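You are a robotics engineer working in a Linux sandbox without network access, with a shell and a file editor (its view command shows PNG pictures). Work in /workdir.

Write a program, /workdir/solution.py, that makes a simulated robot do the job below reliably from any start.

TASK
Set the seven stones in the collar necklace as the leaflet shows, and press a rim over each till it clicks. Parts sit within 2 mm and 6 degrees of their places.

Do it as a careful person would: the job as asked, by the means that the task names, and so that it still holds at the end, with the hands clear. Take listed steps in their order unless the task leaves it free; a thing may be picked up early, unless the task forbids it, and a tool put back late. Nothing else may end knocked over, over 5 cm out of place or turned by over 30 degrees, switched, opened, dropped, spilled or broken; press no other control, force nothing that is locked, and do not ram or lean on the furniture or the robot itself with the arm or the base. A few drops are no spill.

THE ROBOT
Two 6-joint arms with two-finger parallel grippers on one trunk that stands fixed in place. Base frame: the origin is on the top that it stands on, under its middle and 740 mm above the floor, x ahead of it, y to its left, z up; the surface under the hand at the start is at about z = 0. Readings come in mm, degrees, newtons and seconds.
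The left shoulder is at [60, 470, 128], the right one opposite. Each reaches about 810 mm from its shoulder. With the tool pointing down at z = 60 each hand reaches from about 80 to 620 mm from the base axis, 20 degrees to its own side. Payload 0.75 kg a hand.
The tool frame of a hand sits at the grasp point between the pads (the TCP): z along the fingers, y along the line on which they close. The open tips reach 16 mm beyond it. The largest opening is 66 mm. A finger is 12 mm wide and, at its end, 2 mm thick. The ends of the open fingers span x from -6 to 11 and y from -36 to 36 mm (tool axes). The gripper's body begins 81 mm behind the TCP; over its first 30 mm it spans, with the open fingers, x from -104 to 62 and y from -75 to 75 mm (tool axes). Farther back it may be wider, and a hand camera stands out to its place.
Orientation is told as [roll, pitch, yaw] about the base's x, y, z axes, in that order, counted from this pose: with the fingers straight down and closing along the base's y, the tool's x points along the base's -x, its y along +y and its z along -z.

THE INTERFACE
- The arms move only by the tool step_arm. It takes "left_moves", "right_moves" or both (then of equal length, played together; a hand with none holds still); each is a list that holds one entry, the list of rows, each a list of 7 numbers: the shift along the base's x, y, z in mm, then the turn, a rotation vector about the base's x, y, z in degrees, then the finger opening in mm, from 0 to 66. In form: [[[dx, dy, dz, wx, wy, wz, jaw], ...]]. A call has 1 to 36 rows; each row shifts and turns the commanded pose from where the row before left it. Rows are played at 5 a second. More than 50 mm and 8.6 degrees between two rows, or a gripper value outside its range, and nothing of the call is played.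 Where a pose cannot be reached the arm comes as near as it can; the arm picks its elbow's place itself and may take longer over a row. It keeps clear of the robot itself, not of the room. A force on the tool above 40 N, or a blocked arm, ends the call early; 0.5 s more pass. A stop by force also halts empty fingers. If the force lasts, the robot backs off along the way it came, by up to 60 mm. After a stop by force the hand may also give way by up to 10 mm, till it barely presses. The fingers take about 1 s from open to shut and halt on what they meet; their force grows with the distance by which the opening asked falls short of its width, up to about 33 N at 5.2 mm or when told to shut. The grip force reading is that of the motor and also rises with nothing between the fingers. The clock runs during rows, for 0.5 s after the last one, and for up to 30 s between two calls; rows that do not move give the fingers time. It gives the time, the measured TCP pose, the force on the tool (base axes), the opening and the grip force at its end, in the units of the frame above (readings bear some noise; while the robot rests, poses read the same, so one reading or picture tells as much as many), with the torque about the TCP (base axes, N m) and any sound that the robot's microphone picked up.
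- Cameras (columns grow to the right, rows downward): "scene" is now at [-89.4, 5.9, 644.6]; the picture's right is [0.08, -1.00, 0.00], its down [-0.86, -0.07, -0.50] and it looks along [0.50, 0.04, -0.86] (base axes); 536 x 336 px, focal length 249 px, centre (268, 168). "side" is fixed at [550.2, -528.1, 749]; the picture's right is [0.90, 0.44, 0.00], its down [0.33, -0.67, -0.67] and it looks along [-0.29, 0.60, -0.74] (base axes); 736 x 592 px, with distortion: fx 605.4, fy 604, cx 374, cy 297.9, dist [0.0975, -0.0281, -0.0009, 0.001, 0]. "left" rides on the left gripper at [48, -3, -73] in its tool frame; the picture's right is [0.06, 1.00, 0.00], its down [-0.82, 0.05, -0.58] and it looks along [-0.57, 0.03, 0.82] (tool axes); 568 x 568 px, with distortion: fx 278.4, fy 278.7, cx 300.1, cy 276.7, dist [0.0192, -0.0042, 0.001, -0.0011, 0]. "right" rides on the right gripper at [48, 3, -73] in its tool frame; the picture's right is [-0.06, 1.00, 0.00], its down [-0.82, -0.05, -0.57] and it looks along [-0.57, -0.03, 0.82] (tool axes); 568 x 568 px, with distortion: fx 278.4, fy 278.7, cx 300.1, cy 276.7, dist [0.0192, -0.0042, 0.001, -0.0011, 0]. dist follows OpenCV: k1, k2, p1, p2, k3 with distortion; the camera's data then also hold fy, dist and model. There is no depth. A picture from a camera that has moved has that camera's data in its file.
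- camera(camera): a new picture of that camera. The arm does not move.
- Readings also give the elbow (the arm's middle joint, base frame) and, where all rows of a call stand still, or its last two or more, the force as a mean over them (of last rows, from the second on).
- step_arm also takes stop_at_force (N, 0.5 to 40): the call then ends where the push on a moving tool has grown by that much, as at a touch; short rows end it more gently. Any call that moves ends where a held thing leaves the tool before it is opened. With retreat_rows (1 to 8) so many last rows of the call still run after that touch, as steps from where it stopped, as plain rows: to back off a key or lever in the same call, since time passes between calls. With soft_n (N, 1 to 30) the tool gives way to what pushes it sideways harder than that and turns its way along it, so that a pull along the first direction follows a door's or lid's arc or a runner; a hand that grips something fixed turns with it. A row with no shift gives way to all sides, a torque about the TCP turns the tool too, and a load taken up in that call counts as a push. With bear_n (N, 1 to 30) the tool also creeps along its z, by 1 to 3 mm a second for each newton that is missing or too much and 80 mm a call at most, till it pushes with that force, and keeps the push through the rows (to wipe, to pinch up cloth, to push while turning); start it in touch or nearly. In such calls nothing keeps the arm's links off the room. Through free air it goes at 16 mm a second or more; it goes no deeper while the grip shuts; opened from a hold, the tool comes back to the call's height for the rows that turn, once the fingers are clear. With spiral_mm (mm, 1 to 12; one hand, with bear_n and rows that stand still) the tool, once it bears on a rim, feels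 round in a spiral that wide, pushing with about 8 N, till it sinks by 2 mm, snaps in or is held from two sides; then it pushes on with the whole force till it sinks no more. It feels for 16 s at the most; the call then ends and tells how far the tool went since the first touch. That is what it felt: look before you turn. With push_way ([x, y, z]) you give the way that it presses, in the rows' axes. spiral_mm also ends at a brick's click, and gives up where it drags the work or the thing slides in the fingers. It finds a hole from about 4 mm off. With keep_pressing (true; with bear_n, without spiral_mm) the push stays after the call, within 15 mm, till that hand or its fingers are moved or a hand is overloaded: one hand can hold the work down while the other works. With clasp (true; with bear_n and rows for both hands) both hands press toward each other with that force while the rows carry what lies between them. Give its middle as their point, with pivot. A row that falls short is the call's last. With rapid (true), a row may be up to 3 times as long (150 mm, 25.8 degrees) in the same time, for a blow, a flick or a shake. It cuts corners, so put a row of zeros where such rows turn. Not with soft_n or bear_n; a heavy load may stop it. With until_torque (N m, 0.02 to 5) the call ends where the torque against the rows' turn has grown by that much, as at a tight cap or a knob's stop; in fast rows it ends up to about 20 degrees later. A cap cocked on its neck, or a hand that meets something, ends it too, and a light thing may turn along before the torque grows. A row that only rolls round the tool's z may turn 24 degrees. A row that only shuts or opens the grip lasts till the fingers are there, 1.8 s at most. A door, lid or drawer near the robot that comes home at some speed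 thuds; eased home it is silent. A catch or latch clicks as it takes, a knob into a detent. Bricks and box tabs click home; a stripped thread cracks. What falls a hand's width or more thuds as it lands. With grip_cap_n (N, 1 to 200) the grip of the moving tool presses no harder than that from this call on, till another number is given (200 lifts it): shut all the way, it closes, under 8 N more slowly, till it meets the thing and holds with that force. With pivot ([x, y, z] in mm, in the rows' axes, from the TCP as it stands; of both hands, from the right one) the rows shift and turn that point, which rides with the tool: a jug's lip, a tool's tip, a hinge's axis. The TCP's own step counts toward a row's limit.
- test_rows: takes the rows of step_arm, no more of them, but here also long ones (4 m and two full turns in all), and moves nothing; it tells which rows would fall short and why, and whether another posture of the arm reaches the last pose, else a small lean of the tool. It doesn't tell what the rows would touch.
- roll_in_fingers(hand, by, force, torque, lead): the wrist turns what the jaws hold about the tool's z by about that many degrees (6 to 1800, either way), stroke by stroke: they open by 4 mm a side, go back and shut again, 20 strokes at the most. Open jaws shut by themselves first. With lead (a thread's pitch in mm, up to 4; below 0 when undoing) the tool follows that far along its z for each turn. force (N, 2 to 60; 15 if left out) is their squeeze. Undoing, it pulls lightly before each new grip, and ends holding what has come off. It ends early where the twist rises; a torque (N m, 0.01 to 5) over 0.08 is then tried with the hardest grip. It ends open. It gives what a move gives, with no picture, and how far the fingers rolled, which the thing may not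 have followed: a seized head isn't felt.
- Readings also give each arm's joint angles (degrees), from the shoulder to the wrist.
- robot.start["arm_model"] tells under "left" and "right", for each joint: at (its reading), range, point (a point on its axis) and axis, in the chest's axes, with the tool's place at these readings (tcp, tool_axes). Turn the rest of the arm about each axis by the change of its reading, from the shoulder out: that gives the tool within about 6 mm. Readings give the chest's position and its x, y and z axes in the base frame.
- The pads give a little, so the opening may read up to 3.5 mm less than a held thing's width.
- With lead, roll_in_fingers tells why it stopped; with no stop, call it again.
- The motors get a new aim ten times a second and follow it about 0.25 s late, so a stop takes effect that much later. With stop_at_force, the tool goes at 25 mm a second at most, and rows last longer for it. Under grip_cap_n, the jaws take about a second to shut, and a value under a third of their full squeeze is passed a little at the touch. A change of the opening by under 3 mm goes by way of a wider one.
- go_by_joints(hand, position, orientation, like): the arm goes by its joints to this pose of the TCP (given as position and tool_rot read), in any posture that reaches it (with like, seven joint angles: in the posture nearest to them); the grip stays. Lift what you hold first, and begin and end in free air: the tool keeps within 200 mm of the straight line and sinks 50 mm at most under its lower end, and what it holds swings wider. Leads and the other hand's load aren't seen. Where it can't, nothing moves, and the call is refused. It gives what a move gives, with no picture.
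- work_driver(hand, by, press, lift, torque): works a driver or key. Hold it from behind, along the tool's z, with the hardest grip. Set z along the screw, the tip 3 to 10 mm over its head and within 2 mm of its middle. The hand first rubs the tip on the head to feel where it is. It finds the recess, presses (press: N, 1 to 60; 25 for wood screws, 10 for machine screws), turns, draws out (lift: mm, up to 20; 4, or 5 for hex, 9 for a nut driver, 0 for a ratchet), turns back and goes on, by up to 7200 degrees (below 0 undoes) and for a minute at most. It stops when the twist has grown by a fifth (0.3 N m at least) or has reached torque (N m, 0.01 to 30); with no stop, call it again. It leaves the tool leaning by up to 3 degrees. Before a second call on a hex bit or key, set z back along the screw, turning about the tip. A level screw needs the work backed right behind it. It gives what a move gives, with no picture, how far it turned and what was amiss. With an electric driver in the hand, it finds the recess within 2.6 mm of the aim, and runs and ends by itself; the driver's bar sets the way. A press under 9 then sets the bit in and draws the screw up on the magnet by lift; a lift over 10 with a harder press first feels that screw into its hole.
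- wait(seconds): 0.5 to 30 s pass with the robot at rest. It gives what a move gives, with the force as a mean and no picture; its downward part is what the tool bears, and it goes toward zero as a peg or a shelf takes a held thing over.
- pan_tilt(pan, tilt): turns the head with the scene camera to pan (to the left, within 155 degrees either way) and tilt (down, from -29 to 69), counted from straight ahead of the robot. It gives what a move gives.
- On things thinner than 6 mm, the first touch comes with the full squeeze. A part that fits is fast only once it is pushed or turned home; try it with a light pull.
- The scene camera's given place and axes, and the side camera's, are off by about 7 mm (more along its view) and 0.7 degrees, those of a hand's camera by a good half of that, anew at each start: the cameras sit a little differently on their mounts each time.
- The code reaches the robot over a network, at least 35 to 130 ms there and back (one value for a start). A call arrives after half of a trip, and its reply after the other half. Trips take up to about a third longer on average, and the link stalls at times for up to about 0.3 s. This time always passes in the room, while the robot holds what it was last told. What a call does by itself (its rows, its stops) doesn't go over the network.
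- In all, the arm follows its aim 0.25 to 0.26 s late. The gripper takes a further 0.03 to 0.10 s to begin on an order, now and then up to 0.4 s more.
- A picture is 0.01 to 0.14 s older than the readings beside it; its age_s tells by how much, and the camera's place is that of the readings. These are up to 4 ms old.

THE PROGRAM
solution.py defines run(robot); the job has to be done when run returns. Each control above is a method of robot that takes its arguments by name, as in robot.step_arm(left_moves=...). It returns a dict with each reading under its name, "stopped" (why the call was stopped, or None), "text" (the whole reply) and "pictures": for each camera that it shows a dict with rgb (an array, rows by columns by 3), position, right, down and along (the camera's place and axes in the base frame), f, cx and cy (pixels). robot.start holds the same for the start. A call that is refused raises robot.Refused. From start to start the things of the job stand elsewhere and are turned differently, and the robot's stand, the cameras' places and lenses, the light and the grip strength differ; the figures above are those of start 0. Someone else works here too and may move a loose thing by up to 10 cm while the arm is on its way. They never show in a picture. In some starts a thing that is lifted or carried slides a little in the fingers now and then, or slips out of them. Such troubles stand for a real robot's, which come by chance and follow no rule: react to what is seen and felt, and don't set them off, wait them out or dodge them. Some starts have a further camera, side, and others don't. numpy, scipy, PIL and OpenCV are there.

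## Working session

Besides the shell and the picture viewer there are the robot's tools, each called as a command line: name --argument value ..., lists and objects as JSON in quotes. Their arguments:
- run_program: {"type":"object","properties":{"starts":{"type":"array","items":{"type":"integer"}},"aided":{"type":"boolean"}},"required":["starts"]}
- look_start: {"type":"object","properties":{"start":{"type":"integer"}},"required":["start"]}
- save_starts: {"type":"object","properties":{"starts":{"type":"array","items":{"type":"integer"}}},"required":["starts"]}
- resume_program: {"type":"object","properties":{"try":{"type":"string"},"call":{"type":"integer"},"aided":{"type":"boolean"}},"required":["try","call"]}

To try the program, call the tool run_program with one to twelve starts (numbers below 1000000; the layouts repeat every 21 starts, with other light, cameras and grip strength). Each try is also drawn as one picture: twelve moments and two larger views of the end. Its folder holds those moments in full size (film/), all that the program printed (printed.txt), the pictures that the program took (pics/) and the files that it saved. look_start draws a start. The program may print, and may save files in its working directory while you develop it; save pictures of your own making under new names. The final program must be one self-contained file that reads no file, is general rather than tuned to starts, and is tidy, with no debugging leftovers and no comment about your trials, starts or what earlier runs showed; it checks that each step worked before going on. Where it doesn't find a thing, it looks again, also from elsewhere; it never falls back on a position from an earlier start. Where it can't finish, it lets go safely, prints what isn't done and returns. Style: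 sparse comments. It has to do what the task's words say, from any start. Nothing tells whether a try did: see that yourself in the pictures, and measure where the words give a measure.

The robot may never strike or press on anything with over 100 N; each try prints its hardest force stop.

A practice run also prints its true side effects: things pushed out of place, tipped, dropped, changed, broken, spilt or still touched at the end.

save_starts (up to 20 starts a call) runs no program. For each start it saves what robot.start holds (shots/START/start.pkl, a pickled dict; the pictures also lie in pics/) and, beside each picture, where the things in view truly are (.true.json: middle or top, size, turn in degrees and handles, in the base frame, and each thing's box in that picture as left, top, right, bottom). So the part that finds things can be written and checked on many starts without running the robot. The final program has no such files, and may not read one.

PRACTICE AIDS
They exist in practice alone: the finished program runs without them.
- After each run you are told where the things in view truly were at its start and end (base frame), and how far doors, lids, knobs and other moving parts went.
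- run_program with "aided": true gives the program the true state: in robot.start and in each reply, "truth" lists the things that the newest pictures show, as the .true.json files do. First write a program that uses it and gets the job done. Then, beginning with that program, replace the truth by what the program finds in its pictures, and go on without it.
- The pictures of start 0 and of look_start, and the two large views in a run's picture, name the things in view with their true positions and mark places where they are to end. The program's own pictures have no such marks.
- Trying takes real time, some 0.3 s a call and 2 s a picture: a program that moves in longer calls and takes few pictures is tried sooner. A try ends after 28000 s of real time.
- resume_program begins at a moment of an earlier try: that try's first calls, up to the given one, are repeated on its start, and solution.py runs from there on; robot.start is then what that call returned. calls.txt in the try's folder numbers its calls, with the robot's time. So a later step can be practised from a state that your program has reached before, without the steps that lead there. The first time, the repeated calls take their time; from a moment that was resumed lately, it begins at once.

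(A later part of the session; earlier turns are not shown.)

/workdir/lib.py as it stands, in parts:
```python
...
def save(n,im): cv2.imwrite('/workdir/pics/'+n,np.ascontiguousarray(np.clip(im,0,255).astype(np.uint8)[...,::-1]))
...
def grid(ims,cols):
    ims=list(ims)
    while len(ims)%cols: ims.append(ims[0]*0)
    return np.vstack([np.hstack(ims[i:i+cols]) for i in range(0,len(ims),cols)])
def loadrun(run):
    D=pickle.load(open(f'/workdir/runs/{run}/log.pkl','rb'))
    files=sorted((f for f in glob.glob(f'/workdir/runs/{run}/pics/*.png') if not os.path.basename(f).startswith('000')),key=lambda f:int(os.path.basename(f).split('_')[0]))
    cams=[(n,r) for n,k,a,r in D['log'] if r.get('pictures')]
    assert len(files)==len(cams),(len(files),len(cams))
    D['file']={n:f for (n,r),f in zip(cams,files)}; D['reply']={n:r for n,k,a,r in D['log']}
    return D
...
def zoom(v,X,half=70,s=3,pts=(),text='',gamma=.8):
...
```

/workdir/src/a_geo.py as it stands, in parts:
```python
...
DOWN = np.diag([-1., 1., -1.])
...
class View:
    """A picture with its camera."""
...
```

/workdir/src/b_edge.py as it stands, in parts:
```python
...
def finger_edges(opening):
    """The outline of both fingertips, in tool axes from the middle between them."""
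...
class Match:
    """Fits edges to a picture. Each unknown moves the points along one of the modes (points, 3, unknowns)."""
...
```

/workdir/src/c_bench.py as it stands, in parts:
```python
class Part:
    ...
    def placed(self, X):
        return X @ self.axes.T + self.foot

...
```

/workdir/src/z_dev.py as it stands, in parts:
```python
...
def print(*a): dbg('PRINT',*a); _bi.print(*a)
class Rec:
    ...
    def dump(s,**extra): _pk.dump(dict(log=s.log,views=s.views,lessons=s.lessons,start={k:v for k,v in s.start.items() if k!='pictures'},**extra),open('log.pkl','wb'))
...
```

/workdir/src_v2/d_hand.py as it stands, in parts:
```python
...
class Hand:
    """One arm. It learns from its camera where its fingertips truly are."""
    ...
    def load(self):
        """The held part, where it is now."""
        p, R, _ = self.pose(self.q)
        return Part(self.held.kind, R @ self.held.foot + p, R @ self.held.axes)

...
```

run_program --starts '[53,54,55,56,57,58,59,60,61,63,64,66]' --aided true

```text
start 53: the program ran to its end; ended at 66 s after 44 calls; force stops 0; side effects: none; picture: runs/016_start53/film.png
truly, at the start (base frame, mm): turquoise cabochon middle [298.0, 350.0, 6.0], turned 176.0 degrees; carnelian cabochon middle [390.0, 248.0, 22.0], turned 127.0 degrees; carnelian cabochon middle [390.0, 124.0, 22.0], turned 164.0 degrees; moonstone cabochon middle [300.0, 209.0, 22.0], turned -159.0 degrees; moonstone cabochon middle [300.0, 117.0, 22.0], turned -122.0 degrees; lapis cabochon middle [300.0, 163.0, 22.0], turned -85.0 degrees; lapis cabochon middle [300.0, 255.0, 22.0], turned -48.0 degrees; large bezel rim middle [390.0, -226.0, 20.0], turned 90.0 degrees; medium bezel rim middle [390.0, -164.0, 20.0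], turned 90.0 degrees; medium bezel rim middle [390.0, -288.0, 20.0], turned 90.0 degrees; small bezel rim middle [300.0, -295.0, 20.0], turned 90.0 degrees; small bezel rim middle [300.0, -249.0, 20.0], turned 90.0 degrees; small bezel rim middle [300.0, -203.0, 20.0], turned 90.0 degrees; small bezel rim middle [300.0, -157.0, 20.0], turned 90.0 degrees; collar setting block middle [335.0, -20.0, 24.0], turned -90.0 degrees; green work board middle [375.0, -20.0, 8.0], turned -90.0 degrees
truly, at the end (base frame, mm): turquoise cabochon middle [298.0, 350.0, 6.0], turned 176.0 degrees; carnelian cabochon middle [390.0, 248.0, 22.0], turned 127.0 degrees; carnelian cabochon middle [390.0, 124.0, 22.0], turned 164.0 degrees; moonstone cabochon middle [300.0, 209.0, 22.0], turned -159.0 degrees; moonstone cabochon middle [300.0, 117.0, 22.0], turned -122.0 degrees; lapis cabochon middle [300.0, 163.0, 22.0], turned -85.0 degrees; lapis cabochon middle [300.0, 255.0, 22.0], turned -48.0 degrees; large bezel rim middle [390.0, -226.0, 20.0], turned 90.0 degrees; medium bezel rim middle [390.0, -164.0, 20.0], turned 90.0 degrees; medium bezel rim middle [390.0, -288.0, 20.0], turned 90.0 degrees; small bezel rim middle [300.0, -295.0, 20.0], turned 90.0 degrees; small bezel rim middle [300.0, -249.0, 20.0], turned 90.0 degrees; small bezel rim middle [300.0, -203.0, 20.0], turned 90.0 degrees; small bezel rim middle [300.0, -157.0, 20.0], turned 90.0 degrees; purple cloth middle [377.0, -473.0, 0.0], its own corners [[249.0, -343.0, 1.0], [245.0, -592.0, 1.0], [497.0, -599.0, 1.0], [501.0, -350.0, 2.0]], 100% lying open; collar setting block middle [335.0, -20.0, 24.0], turned -90.0 degrees
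the left hand cannot be calibrated
Not done (cups counted from the left): turquoise at cup 4, carnelian at cup 3, carnelian at cup 5, moonstone at cup 2, moonstone at cup 6, lapis at cup 1, lapis at cup 7, large rim at cup 4, medium rim at cup 3, medium rim at cup 5, small rim at cup 2, small rim at cup 6, small rim at cup 1, small rim at cup 7
END calls 44 pics 21 sim 66 real 108 cpu 7

start 54: the program ran to its end; ended at 607 s after 291 calls; force stops 0; side effects: none; picture: runs/016_start54/film.png
truly, at the start (base frame, mm): turquoise cabochon middle [427.0, 325.0, 14.0], turned 5.0 degrees; carnelian cabochon middle [340.0, 298.0, 22.0], turned 127.0 degrees; carnelian cabochon middle [340.0, 174.0, 22.0], turned 164.0 degrees; moonstone cabochon middle [250.0, 259.0, 22.0], turned -159.0 degrees; moonstone cabochon middle [250.0, 167.0, 22.0], turned -122.0 degrees; lapis cabochon middle [250.0, 213.0, 22.0], turned -85.0 degrees; lapis cabochon middle [250.0, 305.0, 22.0], turned -48.0 degrees; large bezel rim middle [340.0, -176.0, 20.0], turned 90.0 degrees; medium bezel rim middle [340.0, -114.0, 20.0], turned 90.0 degrees; medium bezel rim middle [340.0, -238.0, 20.0], turned 90.0 degrees; small bezel rim middle [250.0, -245.0, 20.0], turned 90.0 degrees; small bezel rim middle [250.0, -199.0, 20.0], turned 90.0 degrees; small bezel rim middle [250.0, -153.0, 20.0], turned 90.0 degrees; small bezel rim middle [250.0, -107.0, 20.0], turned 90.0 degrees; collar setting block middle [285.0, 30.0, 24.0], turned -90.0 degrees; green work board middle [325.0, 30.0, 8.0], turned -90.0 degrees
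truly, at the end (base frame, mm): turquoise cabochon middle [211.0, 29.0, 44.0], turned 5.0 degrees; carnelian cabochon middle [219.0, -7.0, 43.0], turned 168.0 degrees; carnelian cabochon middle [219.0, 66.0, 43.0], turned 154.0 degrees; moonstone cabochon middle [238.0, -33.0, 43.0], turned -113.0 degrees; moonstone cabochon middle [238.0, 92.0, 43.0], turned 179.0 degrees; lapis cabochon middle [262.0, 109.0, 43.0], turned -152.0 degrees; lapis cabochon middle [263.0, -49.0, 43.0], turned 18.0 degrees; large bezel rim middle [211.0, 29.0, 41.0], turned 75.0 degrees; medium bezel rim middle [219.0, 66.0, 41.0], turned 53.0 degrees; medium bezel rim middle [219.0, -7.0, 41.0], turned 100.0 degrees; small bezel rim middle [263.0, -49.0, 41.0], turned 156.0 degrees; small bezel rim middle [262.0, 108.0, 41.0], turned 10.0 degrees; small bezel rim middle [238.0, -33.0, 41.0], turned 136.0 degrees; small bezel rim middle [238.0, 92.0, 41.0], turned 42.0 degrees; purple cloth middle [327.0, -423.0, 0.0], its own corners [[199.0, -293.0, 1.0], [195.0, -542.0, 1.0], [447.0, -549.0, 1.0], [451.0, -300.0, 2.0]], 100% lying open; collar setting block middle [285.0, 30.0, 24.0], turned -90.0 degrees
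injected drop
injected drop
All stones and rims are set.
END calls 291 pics 72 sim 608 real 742 cpu 31

start 55: the program ran to its end; ended at 3275 s after 1146 calls; force stops 0; side effects: none; picture: runs/016_start55/film.png
truly, at the start (base frame, mm): turquoise cabochon middle [251.0, 265.0, 14.0], turned -139.0 degrees; carnelian cabochon middle [390.0, 298.0, 22.0], turned 127.0 degrees; carnelian cabochon middle [390.0, 174.0, 22.0], turned 164.0 degrees; moonstone cabochon middle [300.0, 259.0, 22.0], turned -159.0 degrees; moonstone cabochon middle [300.0, 167.0, 22.0], turned -122.0 degrees; lapis cabochon middle [300.0, 213.0, 22.0], turned -85.0 degrees; lapis cabochon middle [300.0, 305.0, 22.0], turned -48.0 degrees; large bezel rim middle [390.0, -176.0, 20.0], turned 90.0 degrees; medium bezel rim middle [390.0, -114.0, 20.0], turned 90.0 degrees; medium bezel rim middle [390.0, -238.0, 20.0], turned 90.0 degrees; small bezel rim middle [300.0, -245.0, 20.0], turned 90.0 degrees; small bezel rim middle [300.0, -199.0, 20.0], turned 90.0 degrees; small bezel rim middle [300.0, -153.0, 20.0], turned 90.0 degrees; small bezel rim middle [300.0, -107.0, 20.0], turned 90.0 degrees; collar setting block middle [335.0, 30.0, 24.0], turned -90.0 degrees; green work board middle [375.0, 30.0, 8.0], turned -90.0 degrees
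truly, at the end (base frame, mm): turquoise cabochon middle [263.0, 34.0, 44.0], turned -154.0 degrees; carnelian cabochon middle [271.0, -2.0, 43.0], turned 168.0 degrees; carnelian cabochon middle [271.0, 70.0, 43.0], turned 153.0 degrees; moonstone cabochon middle [292.0, -24.0, 43.0], turned -110.0 degrees; moonstone cabochon middle [290.0, 96.0, 43.0], turned 156.0 degrees; lapis cabochon middle [315.0, 113.0, 43.0], turned -150.0 degrees; lapis cabochon middle [318.0, -46.0, 43.0], turned -89.0 degrees; large bezel rim middle [263.0, 34.0, 41.0], turned 75.0 degrees; medium bezel rim middle [271.0, 70.0, 41.0], turned 18.0 degrees; medium bezel rim middle [271.0, -2.0, 41.0], turned 101.0 degrees; small bezel rim middle [300.0, -244.0, 20.0], turned 90.0 degrees; small bezel rim middle [334.0, 8.0, 36.0], turned 131.0 degrees; small bezel rim middle [293.0, -23.0, 46.0], turned 150.0 degrees; small bezel rim middle [290.0, 96.0, 41.0], turned 42.0 degrees; purple cloth middle [377.0, -423.0, 0.0], its own corners [[249.0, -293.0, 1.0], [245.0, -542.0, 1.0], [497.0, -549.0, 1.0], [501.0, -300.0, 2.0]], 100% lying open; collar setting block middle [337.0, 34.0, 24.0], turned -90.0 degrees
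injected drop
injected drop
injected drop
the medium rim did not click
injected drop
the small rim did not click
the small rim did not click
the small rim did not click
the small rim did not click
the small rim did not click
injected drop
the right hand does not settle
the right hand does not settle
the small rim is no longer where it was
the small rim did not click
the small rim did not click
the right hand does not settle
injected drop
the small rim for cup 6 cannot be found or set
Not done (cups counted from the left): small rim at cup 6, small rim at cup 1, small rim at cup 7
END calls 1146 pics 329 sim 3275 real 3793 cpu 341

start 56: the program ran to its end; ended at 1256 s after 615 calls; force stops 0; side effects: none; picture: runs/016_start56/film.png
truly, at the start (base frame, mm): turquoise cabochon middle [415.0, 295.0, 10.0], turned 44.0 degrees; carnelian cabochon middle [340.0, 248.0, 22.0], turned 127.0 degrees; carnelian cabochon middle [340.0, 124.0, 22.0], turned 164.0 degrees; moonstone cabochon middle [250.0, 209.0, 22.0], turned -159.0 degrees; moonstone cabochon middle [250.0, 117.0, 22.0], turned -122.0 degrees; lapis cabochon middle [250.0, 163.0, 22.0], turned -85.0 degrees; lapis cabochon middle [250.0, 255.0, 22.0], turned -48.0 degrees; large bezel rim middle [340.0, -226.0, 20.0], turned 90.0 degrees; medium bezel rim middle [340.0, -164.0, 20.0], turned 90.0 degrees; medium bezel rim middle [340.0, -288.0, 20.0], turned 90.0 degrees; small bezel rim middle [250.0, -295.0, 20.0], turned 90.0 degrees; small bezel rim middle [250.0, -249.0, 20.0], turned 90.0 degrees; small bezel rim middle [250.0, -203.0, 20.0], turned 90.0 degrees; small bezel rim middle [250.0, -157.0, 20.0], turned 90.0 degrees; collar setting block middle [285.0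, -20.0, 24.0], turned -90.0 degrees; green work board middle [325.0, -20.0, 8.0], turned -90.0 degrees
truly, at the end (base frame, mm): turquoise cabochon middle [212.0, -17.0, 44.0], turned 37.0 degrees; carnelian cabochon middle [219.0, -56.0, 43.0], turned 168.0 degrees; carnelian cabochon middle [219.0, 17.0, 43.0], turned 2.0 degrees; moonstone cabochon middle [238.0, -82.0, 43.0], turned -20.0 degrees; moonstone cabochon middle [238.0, 43.0, 43.0], turned 13.0 degrees; lapis cabochon middle [263.0, 59.0, 43.0], turned -151.0 degrees; lapis cabochon middle [263.0, -99.0, 43.0], turned 48.0 degrees; large bezel rim middle [270.0, -6.0, 36.0], turned -76.0 degrees; medium bezel rim middle [340.0, -164.0, 20.0], turned 90.0 degrees; medium bezel rim middle [340.0, -288.0, 20.0], turned 90.0 degrees; small bezel rim middle [250.0, -295.0, 20.0], turned 90.0 degrees; small bezel rim middle [250.0, -249.0, 20.0], turned 90.0 degrees; small bezel rim middle [250.0, -203.0, 20.0], turned 90.0 degrees; small bezel rim middle [250.0, -157.0, 20.0], turned 90.0 degrees; purple cloth middle [327.0, -473.0, 0.0], its own corners [[199.0, -343.0, 1.0], [195.0, -592.0, 1.0], [447.0, -599.0, 1.0], [451.0, -350.0, 2.0]], 100% lying open; collar setting block middle [285.0, -20.0, 24.0], turned -90.0 degrees
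injected drop
injected drop
the moonstone is no longer where it was
injected drop
injected drop
the moonstone does not sit in its place
the moonstone does not sit in its place
the large rim did not click
the large rim did not click
the large rim did not click
the large rim did not click
the large rim did not click
the large rim did not click
the large rim did not click
the large rim did not click
the large rim did not click
the large rim did not click
the large rim did not click
the large rim did not click
the large rim for cup 4 cannot be found or set
Not done (cups counted from the left): large rim at cup 4, medium rim at cup 3, medium rim at cup 5, small rim at cup 2, small rim at cup 6, small rim at cup 1, small rim at cup 7
END calls 615 pics 143 sim 1256 real 1667 cpu 77

start 57: the program ran to its end; ended at 4773 s after 1526 calls; force stops 0; side effects: none; picture: runs/016_start57/film.png
truly, at the start (base frame, mm): turquoise cabochon middle [427.0, 282.0, 14.0], turned 172.0 degrees; carnelian cabochon middle [340.0, 348.0, 22.0], turned 127.0 degrees; carnelian cabochon middle [340.0, 224.0, 22.0], turned 164.0 degrees; moonstone cabochon middle [250.0, 309.0, 22.0], turned -159.0 degrees; moonstone cabochon middle [250.0, 217.0, 22.0], turned -122.0 degrees; lapis cabochon middle [250.0, 263.0, 22.0], turned -85.0 degrees; lapis cabochon middle [250.0, 355.0, 22.0], turned -48.0 degrees; large bezel rim middle [340.0, -126.0, 20.0], turned 90.0 degrees; medium bezel rim middle [340.0, -64.0, 20.0], turned 90.0 degrees; medium bezel rim middle [340.0, -188.0, 20.0], turned 90.0 degrees; small bezel rim middle [250.0, -195.0, 20.0], turned 90.0 degrees; small bezel rim middle [250.0, -149.0, 20.0], turned 90.0 degrees; small bezel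 rim middle [250.0, -103.0, 20.0], turned 90.0 degrees; small bezel rim middle [250.0, -57.0, 20.0], turned 90.0 degrees; collar setting block middle [285.0, 80.0, 24.0], turned -90.0 degrees; green work board middle [325.0, 80.0, 8.0], turned -90.0 degrees
truly, at the end (base frame, mm): turquoise cabochon middle [211.0, 79.0, 44.0], turned 172.0 degrees; carnelian cabochon middle [219.0, 42.0, 43.0], turned 168.0 degrees; carnelian cabochon middle [219.0, 115.0, 43.0], turned 154.0 degrees; moonstone cabochon middle [238.0, 16.0, 43.0], turned -113.0 degrees; moonstone cabochon middle [238.0, 141.0, 43.0], turned 178.0 degrees; lapis cabochon middle [263.0, 157.0, 43.0], turned -89.0 degrees; lapis cabochon middle [263.0, 0.0, 43.0], turned 21.0 degrees; large bezel rim middle [211.0, 79.0, 41.0], turned -96.0 degrees; medium bezel rim middle [219.0, 115.0, 41.0], turned -127.0 degrees; medium bezel rim middle [219.0, 43.0, 41.0], turned 102.0 degrees; small bezel rim middle [222.0, 112.0, 51.0], turned 143.0 degrees; small bezel rim middle [238.0, 17.0, 41.0], turned 136.0 degrees; small bezel rim middle [238.0, 141.0, 41.0], turned -137.0 degrees; small bezel rim middle [245.0, 673.0, 4.0], turned 110.0 degrees; purple cloth middle [327.0, -373.0, 0.0], its own corners [[199.0, -243.0, 1.0], [195.0, -492.0, 1.0], [447.0, -499.0, 1.0], [451.0, -250.0, 2.0]], 100% lying open; collar setting block middle [285.0, 79.0, 24.0], turned -90.0 degrees
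injected drop
the large rim is no longer where it was
injected drop
injected drop
the small rim has shifted in the fingers
the small rim slipped out of the fingers
the fingers did not close on a small rim
the fingers did not close on a small rim
the fingers did not close on a small rim
the fingers did not close on a small rim
the small rim is no longer where it was
the fingers did not close on a small rim
injected drop
the fingers did not close on a small rim
the fingers did not close on a small rim
the fingers did not close on a small rim
injected drop
the small rim did not click
the small rim is no longer where it was
the small rim did not click
injected drop
injected drop
the fingers did not close on a small rim
the fingers did not close on a small rim
the fingers did not close on a small rim
the fingers did not close on a small rim
the fingers did not close on a small rim
the small rim for cup 1 cannot be found or set
Not done (cups counted from the left): small rim at cup 1, small rim at cup 7
END calls 1526 pics 463 sim 4772 real 5177 cpu 472

start 58: the program ran to its end; ended at 83 s after 60 calls; force stops 0; side effects: none; picture: runs/016_start58/film.png
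truly, at the start (base frame, mm): turquoise cabochon middle [199.0, 217.0, 14.0], turned -116.0 degrees; carnelian cabochon middle [340.0, 248.0, 22.0], turned 127.0 degrees; carnelian cabochon middle [340.0, 124.0, 22.0], turned 164.0 degrees; moonstone cabochon middle [250.0, 209.0, 22.0], turned -159.0 degrees; moonstone cabochon middle [250.0, 117.0, 22.0], turned -122.0 degrees; lapis cabochon middle [250.0, 163.0, 22.0], turned -85.0 degrees; lapis cabochon middle [250.0, 255.0, 22.0], turned -48.0 degrees; large bezel rim middle [340.0, -226.0, 20.0], turned 90.0 degrees; medium bezel rim middle [340.0, -164.0, 20.0], turned 90.0 degrees; medium bezel rim middle [340.0, -288.0, 20.0], turned 90.0 degrees; small bezel rim middle [250.0, -295.0, 20.0], turned 90.0 degrees; small bezel rim middle [250.0, -249.0, 20.0], turned 90.0 degrees; small bezel rim middle [250.0, -203.0, 20.0], turned 90.0 degrees; small bezel rim middle [250.0, -157.0, 20.0], turned 90.0 degrees; collar setting block middle [285.0, -20.0, 24.0], turned -90.0 degrees; green work board middle [325.0, -20.0, 8.0], turned -90.0 degrees
truly, at the end (base frame, mm): turquoise cabochon middle [199.0, 217.0, 14.0], turned -116.0 degrees; carnelian cabochon middle [340.0, 248.0, 22.0], turned 127.0 degrees; carnelian cabochon middle [340.0, 124.0, 22.0], turned 164.0 degrees; moonstone cabochon middle [250.0, 209.0, 22.0], turned -159.0 degrees; moonstone cabochon middle [250.0, 117.0, 22.0], turned -122.0 degrees; lapis cabochon middle [250.0, 163.0, 22.0], turned -85.0 degrees; lapis cabochon middle [250.0, 255.0, 22.0], turned -48.0 degrees; large bezel rim middle [340.0, -226.0, 20.0], turned 90.0 degrees; medium bezel rim middle [340.0, -164.0, 20.0], turned 90.0 degrees; medium bezel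 rim middle [340.0, -288.0, 20.0], turned 90.0 degrees; small bezel rim middle [250.0, -295.0, 20.0], turned 90.0 degrees; small bezel rim middle [250.0, -249.0, 20.0], turned 90.0 degrees; small bezel rim middle [250.0, -203.0, 20.0], turned 90.0 degrees; small bezel rim middle [250.0, -157.0, 20.0], turned 90.0 degrees; purple cloth middle [327.0, -474.0, 0.0], its own corners [[199.0, -343.0, 1.0], [194.0, -592.0, 1.0], [447.0, -599.0, 1.0], [451.0, -350.0, 2.0]], 100% lying open; collar setting block middle [285.0, -20.0, 24.0], turned -90.0 degrees
the left hand cannot be calibrated
Not done (cups counted from the left): turquoise at cup 4, carnelian at cup 3, carnelian at cup 5, moonstone at cup 2, moonstone at cup 6, lapis at cup 1, lapis at cup 7, large rim at cup 4, medium rim at cup 3, medium rim at cup 5, small rim at cup 2, small rim at cup 6, small rim at cup 1, small rim at cup 7
END calls 60 pics 29 sim 83 real 132 cpu 8

start 59: the program ran to its end; ended at 1678 s after 596 calls; force stops 0; side effects: none; picture: runs/016_start59/film.png
truly, at the start (base frame, mm): turquoise cabochon middle [418.0, 177.0, 14.0], turned 165.0 degrees; carnelian cabochon middle [340.0, 298.0, 22.0], turned 127.0 degrees; carnelian cabochon middle [340.0, 174.0, 22.0], turned 164.0 degrees; moonstone cabochon middle [250.0, 259.0, 22.0], turned -159.0 degrees; moonstone cabochon middle [250.0, 167.0, 22.0], turned -122.0 degrees; lapis cabochon middle [250.0, 213.0, 22.0], turned -85.0 degrees; lapis cabochon middle [250.0, 305.0, 22.0], turned -48.0 degrees; large bezel rim middle [340.0, -176.0, 20.0], turned 90.0 degrees; medium bezel rim middle [340.0, -114.0, 20.0], turned 90.0 degrees; medium bezel rim middle [340.0, -238.0, 20.0], turned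 90.0 degrees; small bezel rim middle [250.0, -245.0, 20.0], turned 90.0 degrees; small bezel rim middle [250.0, -199.0, 20.0], turned 90.0 degrees; small bezel rim middle [250.0, -153.0, 20.0], turned 90.0 degrees; small bezel rim middle [250.0, -107.0, 20.0], turned 90.0 degrees; collar setting block middle [285.0, 30.0, 24.0], turned -90.0 degrees; green work board middle [325.0, 30.0, 8.0], turned -90.0 degrees
truly, at the end (base frame, mm): turquoise cabochon middle [211.0, 44.0, 44.0], turned -179.0 degrees; carnelian cabochon middle [217.0, 7.0, 43.0], turned 167.0 degrees; carnelian cabochon middle [220.0, 80.0, 43.0], turned 153.0 degrees; moonstone cabochon middle [235.0, -20.0, 43.0], turned -114.0 degrees; moonstone cabochon middle [240.0, 105.0, 43.0], turned 160.0 degrees; lapis cabochon middle [265.0, 120.0, 43.0], turned -154.0 degrees; lapis cabochon middle [259.0, -38.0, 43.0], turned 30.0 degrees; large bezel rim middle [211.0, 43.0, 41.0], turned 55.0 degrees; medium bezel rim middle [220.0, 79.0, 41.0], turned 49.0 degrees; medium bezel rim middle [217.0, 7.0, 41.0], turned 98.0 degrees; small bezel rim middle [259.0, -38.0, 41.0], turned 154.0 degrees; small bezel rim middle [265.0, 120.0, 41.0], turned 7.0 degrees; small bezel rim middle [235.0, -20.0, 41.0], turned 134.0 degrees; small bezel rim middle [240.0, 105.0, 41.0], turned 41.0 degrees; purple cloth middle [327.0, -424.0, 0.0], its own corners [[199.0, -293.0, 1.0], [194.0, -542.0, 1.0], [447.0, -549.0, 1.0], [451.0, -300.0, 2.0]], 100% lying open; collar setting block middle [285.0, 40.0, 24.0], turned -92.0 degrees
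injected drop
the fingers did not close on a large rim
the fingers did not close on a large rim
the left arm was stopped: stopped in row 5 (left hand): the held thing left the tool; the commanded pose is now the measured one
the fingers did not close on a large rim
the fingers did not close on a large rim
All stones and rims are set.
END calls 596 pics 167 sim 1678 real 1836 cpu 180

start 60: the program ran to its end; ended at 626 s after 307 calls; force stops 0; side effects: none; picture: runs/016_start60/film.png
truly, at the start (base frame, mm): turquoise cabochon middle [163.0, 215.0, 6.0], turned -79.0 degrees; carnelian cabochon middle [340.0, 298.0, 22.0], turned 127.0 degrees; carnelian cabochon middle [340.0, 174.0, 22.0], turned 164.0 degrees; moonstone cabochon middle [250.0, 259.0, 22.0], turned -159.0 degrees; moonstone cabochon middle [250.0, 167.0, 22.0], turned -122.0 degrees; lapis cabochon middle [250.0, 213.0, 22.0], turned -85.0 degrees; lapis cabochon middle [250.0, 305.0, 22.0], turned -48.0 degrees; large bezel rim middle [340.0, -176.0, 20.0], turned 90.0 degrees; medium bezel rim middle [340.0, -114.0, 20.0], turned 90.0 degrees; medium bezel rim middle [340.0, -238.0, 20.0], turned 90.0 degrees; small bezel rim middle [250.0, -245.0, 20.0], turned 90.0 degrees; small bezel rim middle [250.0, -199.0, 20.0], turned 90.0 degrees; small bezel rim middle [250.0, -153.0, 20.0], turned 90.0 degrees; small bezel rim middle [250.0, -107.0, 20.0], turned 90.0 degrees; collar setting block middle [285.0, 30.0, 24.0], turned -90.0 degrees; green work board middle [325.0, 30.0, 8.0], turned -90.0 degrees
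truly, at the end (base frame, mm): turquoise cabochon middle [211.0, 30.0, 44.0], turned -154.0 degrees; carnelian cabochon middle [219.0, -6.0, 43.0], turned 168.0 degrees; carnelian cabochon middle [219.0, 66.0, 43.0], turned 155.0 degrees; moonstone cabochon middle [238.0, -32.0, 43.0], turned -120.0 degrees; moonstone cabochon middle [238.0, 92.0, 43.0], turned 177.0 degrees; lapis cabochon middle [263.0, 109.0, 43.0], turned -151.0 degrees; lapis cabochon middle [263.0, -49.0, 43.0], turned 18.0 degrees; large bezel rim middle [211.0, 30.0, 41.0], turned 75.0 degrees; medium bezel rim middle [219.0, 66.0, 41.0], turned 35.0 degrees; medium bezel rim middle [219.0, -6.0, 41.0], turned 100.0 degrees; small bezel rim middle [263.0, -49.0, 41.0], turned 156.0 degrees; small bezel rim middle [263.0, 109.0, 41.0], turned 9.0 degrees; small bezel rim middle [238.0, -32.0, 41.0], turned 137.0 degrees; small bezel rim middle [238.0, 92.0, 41.0], turned 43.0 degrees; purple cloth middle [327.0, -424.0, 0.0], its own corners [[199.0, -293.0, 1.0], [194.0, -542.0, 1.0], [447.0, -549.0, 1.0], [451.0, -300.0, 2.0]], 100% lying open; collar setting block middle [285.0, 30.0, 24.0], turned -90.0 degrees
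injected drop
All stones and rims are set.
END calls 307 pics 78 sim 626 real 761 cpu 31

start 61: the program ran to its end; ended at 47 s after 34 calls; force stops 0; side effects: none; picture: runs/016_start61/film.png
truly, at the start (base frame, mm): turquoise cabochon middle [210.0, 147.0, 6.0], turned -40.0 degrees; carnelian cabochon middle [390.0, 248.0, 22.0], turned 127.0 degrees; carnelian cabochon middle [390.0, 124.0, 22.0], turned 164.0 degrees; moonstone cabochon middle [300.0, 209.0, 22.0], turned -159.0 degrees; moonstone cabochon middle [300.0, 117.0, 22.0], turned -122.0 degrees; lapis cabochon middle [300.0, 163.0, 22.0], turned -85.0 degrees; lapis cabochon middle [300.0, 255.0, 22.0], turned -48.0 degrees; large bezel rim middle [390.0, -226.0, 20.0], turned 90.0 degrees; medium bezel rim middle [390.0, -164.0, 20.0], turned 90.0 degrees; medium bezel rim middle [390.0, -288.0, 20.0], turned 90.0 degrees; small bezel rim middle [300.0, -295.0, 20.0], turned 90.0 degrees; small bezel rim middle [300.0, -249.0, 20.0], turned 90.0 degrees; small bezel rim middle [300.0, -203.0, 20.0], turned 90.0 degrees; small bezel rim middle [300.0, -157.0, 20.0], turned 90.0 degrees; collar setting block middle [335.0, -20.0, 24.0], turned -90.0 degrees; green work board middle [375.0, -20.0, 8.0], turned -90.0 degrees
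truly, at the end (base frame, mm): turquoise cabochon middle [210.0, 147.0, 6.0], turned -40.0 degrees; carnelian cabochon middle [390.0, 248.0, 22.0], turned 127.0 degrees; carnelian cabochon middle [390.0, 124.0, 22.0], turned 164.0 degrees; moonstone cabochon middle [300.0, 209.0, 22.0], turned -159.0 degrees; moonstone cabochon middle [300.0, 117.0, 22.0], turned -122.0 degrees; lapis cabochon middle [300.0, 163.0, 22.0], turned -85.0 degrees; lapis cabochon middle [300.0, 255.0, 22.0], turned -48.0 degrees; large bezel rim middle [390.0, -226.0, 20.0], turned 90.0 degrees; medium bezel rim middle [390.0, -164.0, 20.0], turned 90.0 degrees; medium bezel rim middle [390.0, -288.0, 20.0], turned 90.0 degrees; small bezel rim middle [300.0, -295.0, 20.0], turned 90.0 degrees; small bezel rim middle [300.0, -249.0, 20.0], turned 90.0 degrees; small bezel rim middle [300.0, -203.0, 20.0], turned 90.0 degrees; small bezel rim middle [300.0, -157.0, 20.0], turned 90.0 degrees; purple cloth middle [377.0, -473.0, 0.0], its own corners [[249.0, -343.0, 1.0], [245.0, -592.0, 1.0], [497.0, -599.0, 1.0], [501.0, -350.0, 2.0]], 100% lying open; collar setting block middle [335.0, -20.0, 24.0], turned -90.0 degrees
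the right hand cannot be calibrated
Not done (cups counted from the left): turquoise at cup 4, carnelian at cup 3, carnelian at cup 5, moonstone at cup 2, moonstone at cup 6, lapis at cup 1, lapis at cup 7, large rim at cup 4, medium rim at cup 3, medium rim at cup 5, small rim at cup 2, small rim at cup 6, small rim at cup 1, small rim at cup 7
END calls 34 pics 16 sim 47 real 70 cpu 3

start 63: the program ran to its end; ended at 1967 s after 778 calls; force stops 0; side effects: none; picture: runs/016_start63/film.png
truly, at the start (base frame, mm): turquoise cabochon middle [186.0, 225.0, 14.0], turned -119.0 degrees; carnelian cabochon middle [340.0, 248.0, 22.0], turned 127.0 degrees; carnelian cabochon middle [340.0, 124.0, 22.0], turned 164.0 degrees; moonstone cabochon middle [250.0, 209.0, 22.0], turned -159.0 degrees; moonstone cabochon middle [250.0, 117.0, 22.0], turned -122.0 degrees; lapis cabochon middle [250.0, 163.0, 22.0], turned -85.0 degrees; lapis cabochon middle [250.0, 255.0, 22.0], turned -48.0 degrees; large bezel rim middle [340.0, -226.0, 20.0], turned 90.0 degrees; medium bezel rim middle [340.0, -164.0, 20.0], turned 90.0 degrees; medium bezel rim middle [340.0, -288.0, 20.0], turned 90.0 degrees; small bezel rim middle [250.0, -295.0, 20.0], turned 90.0 degrees; small bezel rim middle [250.0, -249.0, 20.0], turned 90.0 degrees; small bezel rim middle [250.0, -203.0, 20.0], turned 90.0 degrees; small bezel rim middle [250.0, -157.0, 20.0], turned 90.0 degrees; collar setting block middle [285.0, -20.0, 24.0], turned -90.0 degrees; green work board middle [325.0, -20.0, 8.0], turned -90.0 degrees
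truly, at the end (base frame, mm): turquoise cabochon middle [210.0, -20.0, 44.0], turned -133.0 degrees; carnelian cabochon middle [219.0, -56.0, 43.0], turned 168.0 degrees; carnelian cabochon middle [219.0, 17.0, 43.0], turned 157.0 degrees; moonstone cabochon middle [237.0, -82.0, 43.0], turned -82.0 degrees; moonstone cabochon middle [270.0, -2.0, 38.0], turned 179.0 degrees; lapis cabochon middle [262.0, 60.0, 43.0], turned -148.0 degrees; lapis cabochon middle [262.0, -98.0, 43.0], turned 48.0 degrees; large bezel rim middle [211.0, -20.0, 41.0], turned 75.0 degrees; medium bezel rim middle [219.0, 17.0, 41.0], turned 51.0 degrees; medium bezel rim middle [219.0, -56.0, 41.0], turned 101.0 degrees; small bezel rim middle [250.0, -295.0, 20.0], turned 90.0 degrees; small bezel rim middle [142.0, 1.0, 4.0], turned 151.0 degrees; small bezel rim middle [237.0, -82.0, 41.0], turned 136.0 degrees; small bezel rim middle [237.0, 43.0, 41.0], turned 165.0 degrees; purple cloth middle [327.0, -474.0, 0.0], its own corners [[199.0, -343.0, 1.0], [194.0, -592.0, 1.0], [447.0, -599.0, 1.0], [451.0, -350.0, 2.0]], 100% lying open; collar setting block middle [285.0, -20.0, 24.0], turned -90.0 degrees
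injected drop
the small rim did not click
the small rim has shifted in the fingers
injected drop
the small rim did not click
injected drop
injected drop
the small rim did not click
injected drop
injected drop
injected drop
the fingers did not close on a small rim
the small rim has shifted in the fingers
injected drop
injected drop
the small rim did not click
injected drop
the small rim did not click
the small rim did not click
the small rim did not click
the small rim for cup 1 cannot be found or set
Not done (cups counted from the left): small rim at cup 1, small rim at cup 7
END calls 778 pics 197 sim 1967 real 2247 cpu 150

start 64: the program ran to its end; ended at 819 s after 421 calls; force stops 0; side effects: none; picture: runs/016_start64/film.png
truly, at the start (base frame, mm): turquoise cabochon middle [438.0, 249.0, 14.0], turned -24.0 degrees; carnelian cabochon middle [340.0, 248.0, 22.0], turned 127.0 degrees; carnelian cabochon middle [340.0, 124.0, 22.0], turned 164.0 degrees; moonstone cabochon middle [250.0, 209.0, 22.0], turned -159.0 degrees; moonstone cabochon middle [250.0, 117.0, 22.0], turned -122.0 degrees; lapis cabochon middle [250.0, 163.0, 22.0], turned -85.0 degrees; lapis cabochon middle [250.0, 255.0, 22.0], turned -48.0 degrees; large bezel rim middle [340.0, -226.0, 20.0], turned 90.0 degrees; medium bezel rim middle [340.0, -164.0, 20.0], turned 90.0 degrees; medium bezel rim middle [340.0, -288.0, 20.0], turned 90.0 degrees; small bezel rim middle [250.0, -295.0, 20.0], turned 90.0 degrees; small bezel rim middle [250.0, -249.0, 20.0], turned 90.0 degrees; small bezel rim middle [250.0, -203.0, 20.0], turned 90.0 degrees; small bezel rim middle [250.0, -157.0, 20.0], turned 90.0 degrees; collar setting block middle [285.0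, -20.0, 24.0], turned -90.0 degrees; green work board middle [325.0, -20.0, 8.0], turned -90.0 degrees
truly, at the end (base frame, mm): turquoise cabochon middle [210.0, -21.0, 44.0], turned -24.0 degrees; carnelian cabochon middle [219.0, -58.0, 43.0], turned 168.0 degrees; carnelian cabochon middle [218.0, 16.0, 43.0], turned 157.0 degrees; moonstone cabochon middle [238.0, -83.0, 43.0], turned -98.0 degrees; moonstone cabochon middle [237.0, 41.0, 43.0], turned 176.0 degrees; lapis cabochon middle [262.0, 58.0, 43.0], turned -150.0 degrees; lapis cabochon middle [262.0, -100.0, 43.0], turned 30.0 degrees; large bezel rim middle [211.0, -21.0, 41.0], turned 75.0 degrees; medium bezel rim middle [263.0, -19.0, 36.0], turned -91.0 degrees; medium bezel rim middle [340.0, -288.0, 20.0], turned 90.0 degrees; small bezel rim middle [250.0, -295.0, 20.0], turned 90.0 degrees; small bezel rim middle [250.0, -249.0, 20.0], turned 90.0 degrees; small bezel rim middle [250.0, -203.0, 20.0], turned 90.0 degrees; small bezel rim middle [250.0, -157.0, 20.0], turned 90.0 degrees; purple cloth middle [327.0, -473.0, 0.0], its own corners [[199.0, -343.0, 1.0], [195.0, -592.0, 1.0], [447.0, -599.0, 1.0], [451.0, -350.0, 2.0]], 100% lying open; collar setting block middle [285.0, -21.0, 24.0], turned -90.0 degrees
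injected drop
injected drop
injected drop
the medium rim did not click
the medium rim did not click
the medium rim did not click
the medium rim did not click
the medium rim did not click
the medium rim did not click
the medium rim did not click
injected drop
the medium rim did not click
injected drop
the medium rim did not click
the medium rim for cup 3 cannot be found or set
Not done (cups counted from the left): medium rim at cup 3, medium rim at cup 5, small rim at cup 2, small rim at cup 6, small rim at cup 1, small rim at cup 7
END calls 421 pics 101 sim 819 real 1089 cpu 45

start 66: the program ran to its end; ended at 918 s after 425 calls; force stops 0; side effects: none; picture: runs/016_start66/film.png
truly, at the start (base frame, mm): turquoise cabochon middle [410.0, 306.0, 14.0], turned -55.0 degrees; carnelian cabochon middle [340.0, 348.0, 22.0], turned 127.0 degrees; carnelian cabochon middle [340.0, 224.0, 22.0], turned 164.0 degrees; moonstone cabochon middle [250.0, 309.0, 22.0], turned -159.0 degrees; moonstone cabochon middle [250.0, 217.0, 22.0], turned -122.0 degrees; lapis cabochon middle [250.0, 263.0, 22.0], turned -85.0 degrees; lapis cabochon middle [250.0, 355.0, 22.0], turned -48.0 degrees; large bezel rim middle [340.0, -126.0, 20.0], turned 90.0 degrees; medium bezel rim middle [340.0, -64.0, 20.0], turned 90.0 degrees; medium bezel rim middle [340.0, -188.0, 20.0], turned 90.0 degrees; small bezel rim middle [250.0, -195.0, 20.0], turned 90.0 degrees; small bezel rim middle [250.0, -149.0, 20.0], turned 90.0 degrees; small bezel rim middle [250.0, -103.0, 20.0], turned 90.0 degrees; small bezel rim middle [250.0, -57.0, 20.0], turned 90.0 degrees; collar setting block middle [285.0, 80.0, 24.0], turned -90.0 degrees; green work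 board middle [325.0, 80.0, 8.0], turned -90.0 degrees
truly, at the end (base frame, mm): turquoise cabochon middle [213.0, 77.0, 44.0], turned -41.0 degrees; carnelian cabochon middle [221.0, 41.0, 43.0], turned 169.0 degrees; carnelian cabochon middle [220.0, 113.0, 43.0], turned 75.0 degrees; moonstone cabochon middle [239.0, 14.0, 43.0], turned -112.0 degrees; moonstone cabochon middle [239.0, 139.0, 43.0], turned 178.0 degrees; lapis cabochon middle [264.0, 156.0, 43.0], turned -151.0 degrees; lapis cabochon middle [265.0, -1.0, 43.0], turned 19.0 degrees; large bezel rim middle [212.0, 77.0, 41.0], turned -104.0 degrees; medium bezel rim middle [142.0, 2.0, 4.0], turned -168.0 degrees; medium bezel rim middle [341.0, -189.0, 20.0], turned 90.0 degrees; small bezel rim middle [251.0, -196.0, 20.0], turned 90.0 degrees; small bezel rim middle [251.0, -150.0, 20.0], turned 90.0 degrees; small bezel rim middle [251.0, -104.0, 20.0], turned 90.0 degrees; small bezel rim middle [251.0, -58.0, 20.0], turned 90.0 degrees; purple cloth middle [327.0, -373.0, 0.0], its own corners [[199.0, -243.0, 1.0], [195.0, -492.0, 1.0], [447.0, -499.0, 1.0], [451.0, -250.0, 2.0]], 100% lying open; collar setting block middle [286.0, 77.0, 24.0], turned -90.0 degrees
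the carnelian does not sit in its place
injected drop
injected drop
the medium rim did not click
the medium rim did not click
injected drop
the medium rim did not click
injected drop
the medium rim did not click
the medium rim did not click
the medium rim did not click
the medium rim for cup 3 cannot be found or set
Not done (cups counted from the left): medium rim at cup 3, medium rim at cup 5, small rim at cup 2, small rim at cup 6, small rim at cup 1, small rim at cup 7
END calls 425 pics 100 sim 918 real 1215 cpu 45
```

```bash
cd /workdir; for s in 53 58 61; do echo == $s; grep -v "move" runs/016_start$s/dev.txt | cut -c1-190 | head -32; done; grep -c "fingers False" runs/01[345]*/dev.txt | grep -v ":0"
```

```text
== 53
0 t=0 CALIBRATE right 
  3 look r  tips [-52.43 -38.21 171.3 ] yaw -2 lean [-1.53  0.08] corr [-1.66  1.92  2.63] 750 0.87 blk [-0.    0.32 -0.01] op 65.9
  5 look r  tips [-44.62 -12.36  95.32] yaw -0 lean [-0.04 -0.13] corr [ 0.24 -0.4  -0.18] 598 0.90 blk [-0.03  0.33 -0.03] op 65.9
  fingers True [-0.2  -0.67 -3.34] gain [0.97 1.   0.99]
  11 look r  tips [ -73.81 -283.69  175.59] yaw 0 lean [0.07 0.5 ] corr [-3.86  1.   -0.92] 223 0.62 blk [-0.03  0.02 -0.02] op 65.6
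  survey () [0, 0, 0, 0, 0, 0, 0] [('small ', -35, -229, 16, 0), ('small ', -35, -183, 16, 0), ('small ', -35, -275, 16, 0), ('large ', 55, -206, 16, 0), ('small ', -35, -137, 16, 0), ('medi
  truth unknown [('turquo', -37, 370, 0, 0), ('carnel', 55, 268, 16, 0), ('carnel', 55, 144, 16, 0), ('moonst', -35, 229, 16, 0), ('moonst', -35, 137, 16, 0), ('lapis ', -35, 183, 16, 0), ('
11 t=18 CALIBRATE left 
  13 look l  tips [-62.81  46.67 184.21] yaw -0 lean [-2.15 -2.83] corr [-12.63   5.93  15.64] 688 0.78 blk [-0.09  0.13 -0.01] op 65.9
  15 look l  tips [-46.74   9.86  94.53] yaw -0 lean [ 0.2  -0.25] corr [-2.08  0.72 -1.66] 576 0.89 blk [-0.09  0.11 -0.  ] op 65.9
  fingers False [-0.  0.  0.] gain [0.95 1.   1.02]
  21 look l  tips [-70.63  69.12 168.77] yaw -15 lean [-0.17  0.1 ] corr [-0.29  0.58  0.51] 680 0.84 blk [-0.08 -0.11  0.  ] op 65.6
  23 look l  tips [-64.34  40.44  94.19] yaw -15 lean [0.11 0.28] corr [-0.16  0.58 -0.16] 512 0.92 blk [-0.1  -0.07  0.02] op 65.6
  fingers False [-0.  0.  0.] gain [0.94 1.   1.02]
  29 look l  tips [-60.41  99.94 168.79] yaw -30 lean [ 0.1  -0.11] corr [-0.11  0.49  0.35] 578 0.79 blk [-0.08  0.01  0.02] op 65.9
  31 look l  tips [-56.3   69.74  94.86] yaw -30 lean [-0.03  0.09] corr [-0.39  0.47 -0.17] 491 0.89 blk [-0.07  0.05  0.03] op 65.9
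  fingers False [-0.  0.  0.] gain [0.93 1.   1.02]
  37 look l  tips [-80.24  50.03 170.79] yaw -0 lean [-0.09  0.24] corr [ 0.07 -0.43  0.12] 762 0.89 blk [-0.07  0.05  0.03] op 65.9
  39 look l  tips [-74.88  20.2   95.9 ] yaw -0 lean [ 0.15 -0.14] corr [-0.24  0.11 -0.29] 534 0.88 blk [-0.07  0.04  0.03] op 65.9
  fingers False [-0.  0.  0.] gain [0.94 1.   1.02]
PRINT the left hand cannot be calibrated
PRINT Not done (cups counted from the left): turquoise at cup 4, carnelian at cup 3, carnelian at cup 5, moonstone at cup 2, moonstone at cup 6, lapis at cup 1, lapis at cup 7, large rim at 
PRINT END calls 44 pics 21 sim 66 real 108 cpu 7
== 58
0 t=0 CALIBRATE right 
  3 look r  tips [-57.17 -24.38 169.12] yaw 5 lean [ 7.32 -1.62] corr [-6.95 17.02 -0.26] 798 0.89 blk [-0.04  0.26 -0.04] op 65.9
  5 look r  tips [-43.47 -11.23  96.3 ] yaw -0 lean [0.09 0.03] corr [ 1.56 -1.45  0.11] 596 0.90 blk [-0.05  0.35 -0.04] op 65.9
  fingers False [-0.  0.  0.] gain [1.   1.   0.97]
  11 look r  tips [-69.06 -69.46 168.13] yaw 15 lean [-0.27 -0.31] corr [0.78 0.16 0.23] 709 0.87 blk [-0.02  0.45 -0.04] op 65.9
  13 look r  tips [-64.69 -40.    94.06] yaw 15 lean [ 0.08 -0.14] corr [ 0.21 -1.24  0.01] 525 0.94 blk [-0.03  0.37 -0.04] op 65.9
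  fingers False [-0.  0.  0.] gain [1.   1.   0.97]
  19 look r  tips [-60.06 -98.6  169.01] yaw 30 lean [-0.15 -0.21] corr [-0.46  0.03  0.28] 658 0.86 blk [ 0.01  0.29 -0.05] op 65.5
  21 look r  tips [-54.11 -70.32  95.56] yaw 30 lean [-0.12  0.01] corr [ 0.31 -0.53  0.04] 508 0.92 blk [-0.    0.29 -0.06] op 65.5
  fingers True [ 2.8   3.01 -6.25] gain [1.   1.   0.97]
  27 look r  tips [ -66.83 -283.38  174.79] yaw 0 lean [0.33 0.42] corr [ 3.8   0.96 -0.94] 298 0.84 blk [ 0.    0.23 -0.06] op 65.9
  survey () [0, 0, 0, 0, 0, 0, 0] [('small ', -35, -275, 16, 0), ('small ', -35, -183, 16, 0), ('small ', -35, -137, 16, 0), ('small ', -35, -229, 16, 0), ('medium', 55, -268, 16, 0), ('larg
  truth unknown [('turquo', -86, 237, 8, 0), ('carnel', 55, 268, 16, 0), ('carnel', 55, 144, 16, 0), ('moonst', -35, 229, 16, 0), ('moonst', -35, 137, 16, 0), ('lapis ', -35, 183, 16, 0), ('
27 t=36 CALIBRATE left 
  29 look l  tips [-53.28  52.61 176.94] yaw 1 lean [-0.39  1.45] corr [-5.26 13.15  8.78] 752 0.85 blk [-0.04  0.19 -0.02] op 65.9
  31 look l  tips [-45.74   9.65  96.31] yaw 0 lean [ 0.33 -0.16] corr [ 0.04  0.66 -0.9 ] 597 0.91 blk [-0.05  0.18 -0.01] op 65.9
  fingers False [-0.  0.  0.] gain [1.02 1.   0.96]
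  37 look l  tips [-70.29  68.82 168.83] yaw -15 lean [-0.11  0.09] corr [-0.42 -1.02  0.5 ] 701 0.87 blk [-0.05  0.14 -0.01] op 65.9
  39 look l  tips [-65.62  40.36  94.76] yaw -15 lean [-0.01  0.11] corr [ 0.21 -0.42 -0.03] 516 0.93 blk [-0.06  0.15 -0.  ] op 65.9
  fingers False [-0.  0.  0.] gain [1.02 1.   0.95]
  45 look l  tips [-60.78  99.22 169.52] yaw -30 lean [-0.23  0.08] corr [-0.6   0.24  0.26] 574 0.79 blk [-0.06  0.15  0.  ] op 65.9
  47 look l  tips [-55.16  71.18  93.8 ] yaw -30 lean [-0.08  0.25] corr [-0.23  0.29 -0.17] 494 0.90 blk [-0.07  0.16  0.01] op 65.9
  fingers False [-0.  0.  0.] gain [1.01 1.   0.95]
  53 look l  tips [-78.79  50.43 169.99] yaw -0 lean [0.11 0.4 ] corr [ 0.02 -0.18  0.25] 767 0.88 blk [-0.06  0.16  0.01] op 65.9
  55 look l  tips [-75.52  20.01  96.51] yaw -0 lean [ 0.01 -0.19] corr [-0.06  0.1  -0.06] 540 0.88 blk [-0.07  0.16  0.01] op 65.9
  fingers False [-0.  0.  0.] gain [1.01 1.   0.95]
PRINT the left hand cannot be calibrated
PRINT Not done (cups counted from the left): turquoise at cup 4, carnelian at cup 3, carnelian at cup 5, moonstone at cup 2, moonstone at cup 6, lapis at cup 1, lapis at cup 7, large rim at 
PRINT END calls 60 pics 29 sim 83 real 132 cpu 8
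== 61
0 t=0 CALIBRATE right 
  3 look r  tips [-39.02 -28.92 168.11] yaw -2 lean [1.03 2.39] corr [11.83 11.59  1.11] 750 0.87 blk [-0.09  0.35 -0.02] op 65.9
  5 look r  tips [-45.09 -12.17  99.18] yaw -0 lean [0.01 0.21] corr [-0.13 -0.56  0.12] 604 0.89 blk [-0.06  0.42 -0.02] op 65.9
  fingers False [-0.  0.  0.] gain [1.01 1.   0.98]
  11 look r  tips [-67.52 -70.09 170.2 ] yaw 15 lean [-0.03 -0.09] corr [ 1.24 -0.19  0.09] 721 0.87 blk [-0.03  0.68 -0.03] op 65.9
  13 look r  tips [-65.6  -40.08  95.6 ] yaw 15 lean [-0.11  0.03] corr [ 0.26 -0.46 -0.16] 533 0.94 blk [-0.05  0.49 -0.05] op 65.9
  fingers False [-0.  0.  0.] gain [1.01 1.   0.97]
  19 look r  tips [-59.33 -98.18 170.29] yaw 30 lean [0.27 0.2 ] corr [ 0.91 -0.04  0.05] 667 0.84 blk [ 0.    0.37 -0.06] op 65.9
  21 look r  tips [-55.05 -70.22  95.16] yaw 30 lean [0.17 0.15] corr [-0.08 -0.07 -0.02] 510 0.92 blk [ 0.    0.36 -0.07] op 65.9
  fingers False [-0.  0.  0.] gain [1.   1.   0.97]
  27 look r  tips [-80.1  -50.4  168.35] yaw 0 lean [-0.09 -0.27] corr [ 0.39 -0.23  0.15] 776 0.91 blk [ 0.    0.35 -0.07] op 65.9
  29 look r  tips [-74.03 -19.19  98.34] yaw 0 lean [0.21 0.33] corr [-0.07 -0.26  0.  ] 566 0.91 blk [-0.01  0.36 -0.07] op 65.9
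  fingers False [-0.  0.  0.] gain [1.   1.   0.97]
PRINT the right hand cannot be calibrated
PRINT Not done (cups counted from the left): turquoise at cup 4, carnelian at cup 3, carnelian at cup 5, moonstone at cup 2, moonstone at cup 6, lapis at cup 1, lapis at cup 7, large rim at 
PRINT END calls 34 pics 16 sim 47 real 70 cpu 3
runs/013_start24/dev.txt:1
```

```bash
cd /workdir; cat > t54.py <<'E'
from lib import *
import sys
# collect finger calibration pictures
out=[]
for run in sorted(glob.glob('runs/01[2-9]*')):
    try: D=loadrun(run[5:])
    except Exception as e: continue
    log=D['log']; gain={}
    for i,(n,k,a,r) in enumerate(log):
        if k=='camera' and i and log[i-1][1]=='step_arm':
            key=list(log[i-1][2])[0]; rows=log[i-1][2][key][0]; h=a['camera']
            if len(rows)==5 and rows[0][6] in(48,22) and all(x[6]==rows[0][6] for x in rows):
                rec=[v for v in D['views'] if v[0]<n and v[1]==h][-1]
                st=D['start']; pic=dict(r['pictures'][h]); 
                R=Rotation.from_euler('xyz',log[i-1][3][h+'_tool_rot'],degrees=True).as_matrix()@DOWN; p=np.array(log[i-1][3][h+'_position'])
                pic['rgb']=cv2.imread(D['file'][n])[...,::-1]; v=View(pic)
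                out.append(dict(run=run[5:],n=n,h=h,jaw=rows[0][6],opening=log[i-1][3][h+'_opening'],pic=pic,gain=rec[5],lens=R.T@(v.p-p)-Hand.TIPS,axes=R.T@v.R))
pickle.dump(out,open('fingers.pkl','wb')); print(len(out))
E
python3 t54.py; cat > t55.py <<'E'
from lib import *
import sys
O=pickle.load(open('fingers.pkl','rb')); ims=[]
for o in O:
    if o['run'][-2:] not in('53','58','61') or o['n']>36: continue
    v=View(o['pic']); v.rgb*=o['gain']; v=v.placed(o['lens'],o['axes']); spread=4.5
    for _ in range(2):
        m=Match(v,finger_edges(o['opening']),np.eye(3)*spread**2); v.p,spread=v.p-m.shift,1.
    print(o['run'],o['n'],o['h'],o['jaw'],v.p-o['lens'],'%.2f'%m.share)
    if (o['run'][-2:],o['n']) in(('53',17),('53',19),('58',33),('58',35),('61',7),('61',9)):
        ims.append(zoom(v,(0,0,-8),110,2,[(m.uv[m.weights>.4],(0,255,0)),(m.uv[m.weights<=.4],(255,0,0))],text=f"{o['run']} {o['n']}"))
save('t55.png',grid(ims,3))
E
python3 t55.py
```

```text
Traceback (most recent call last):
  File "/workdir/t54.py", line 14, in <module>
    st=D['start']; pic=dict(r['pictures'][h]);
       ~^^^^^^^^^
KeyError: 'start'
Traceback (most recent call last):
  File "/workdir/t55.py", line 3, in <module>
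    O=pickle.load(open('fingers.pkl','rb')); ims=[]
                  ~~~~^^^^^^^^^^^^^^^^^^^^
FileNotFoundError: [Errno 2] No such file or directory: 'fingers.pkl'
```

View /workdir/pics/t55.png

```text
The path /workdir/pics/t55.png does not exist. Please provide a valid path.
```

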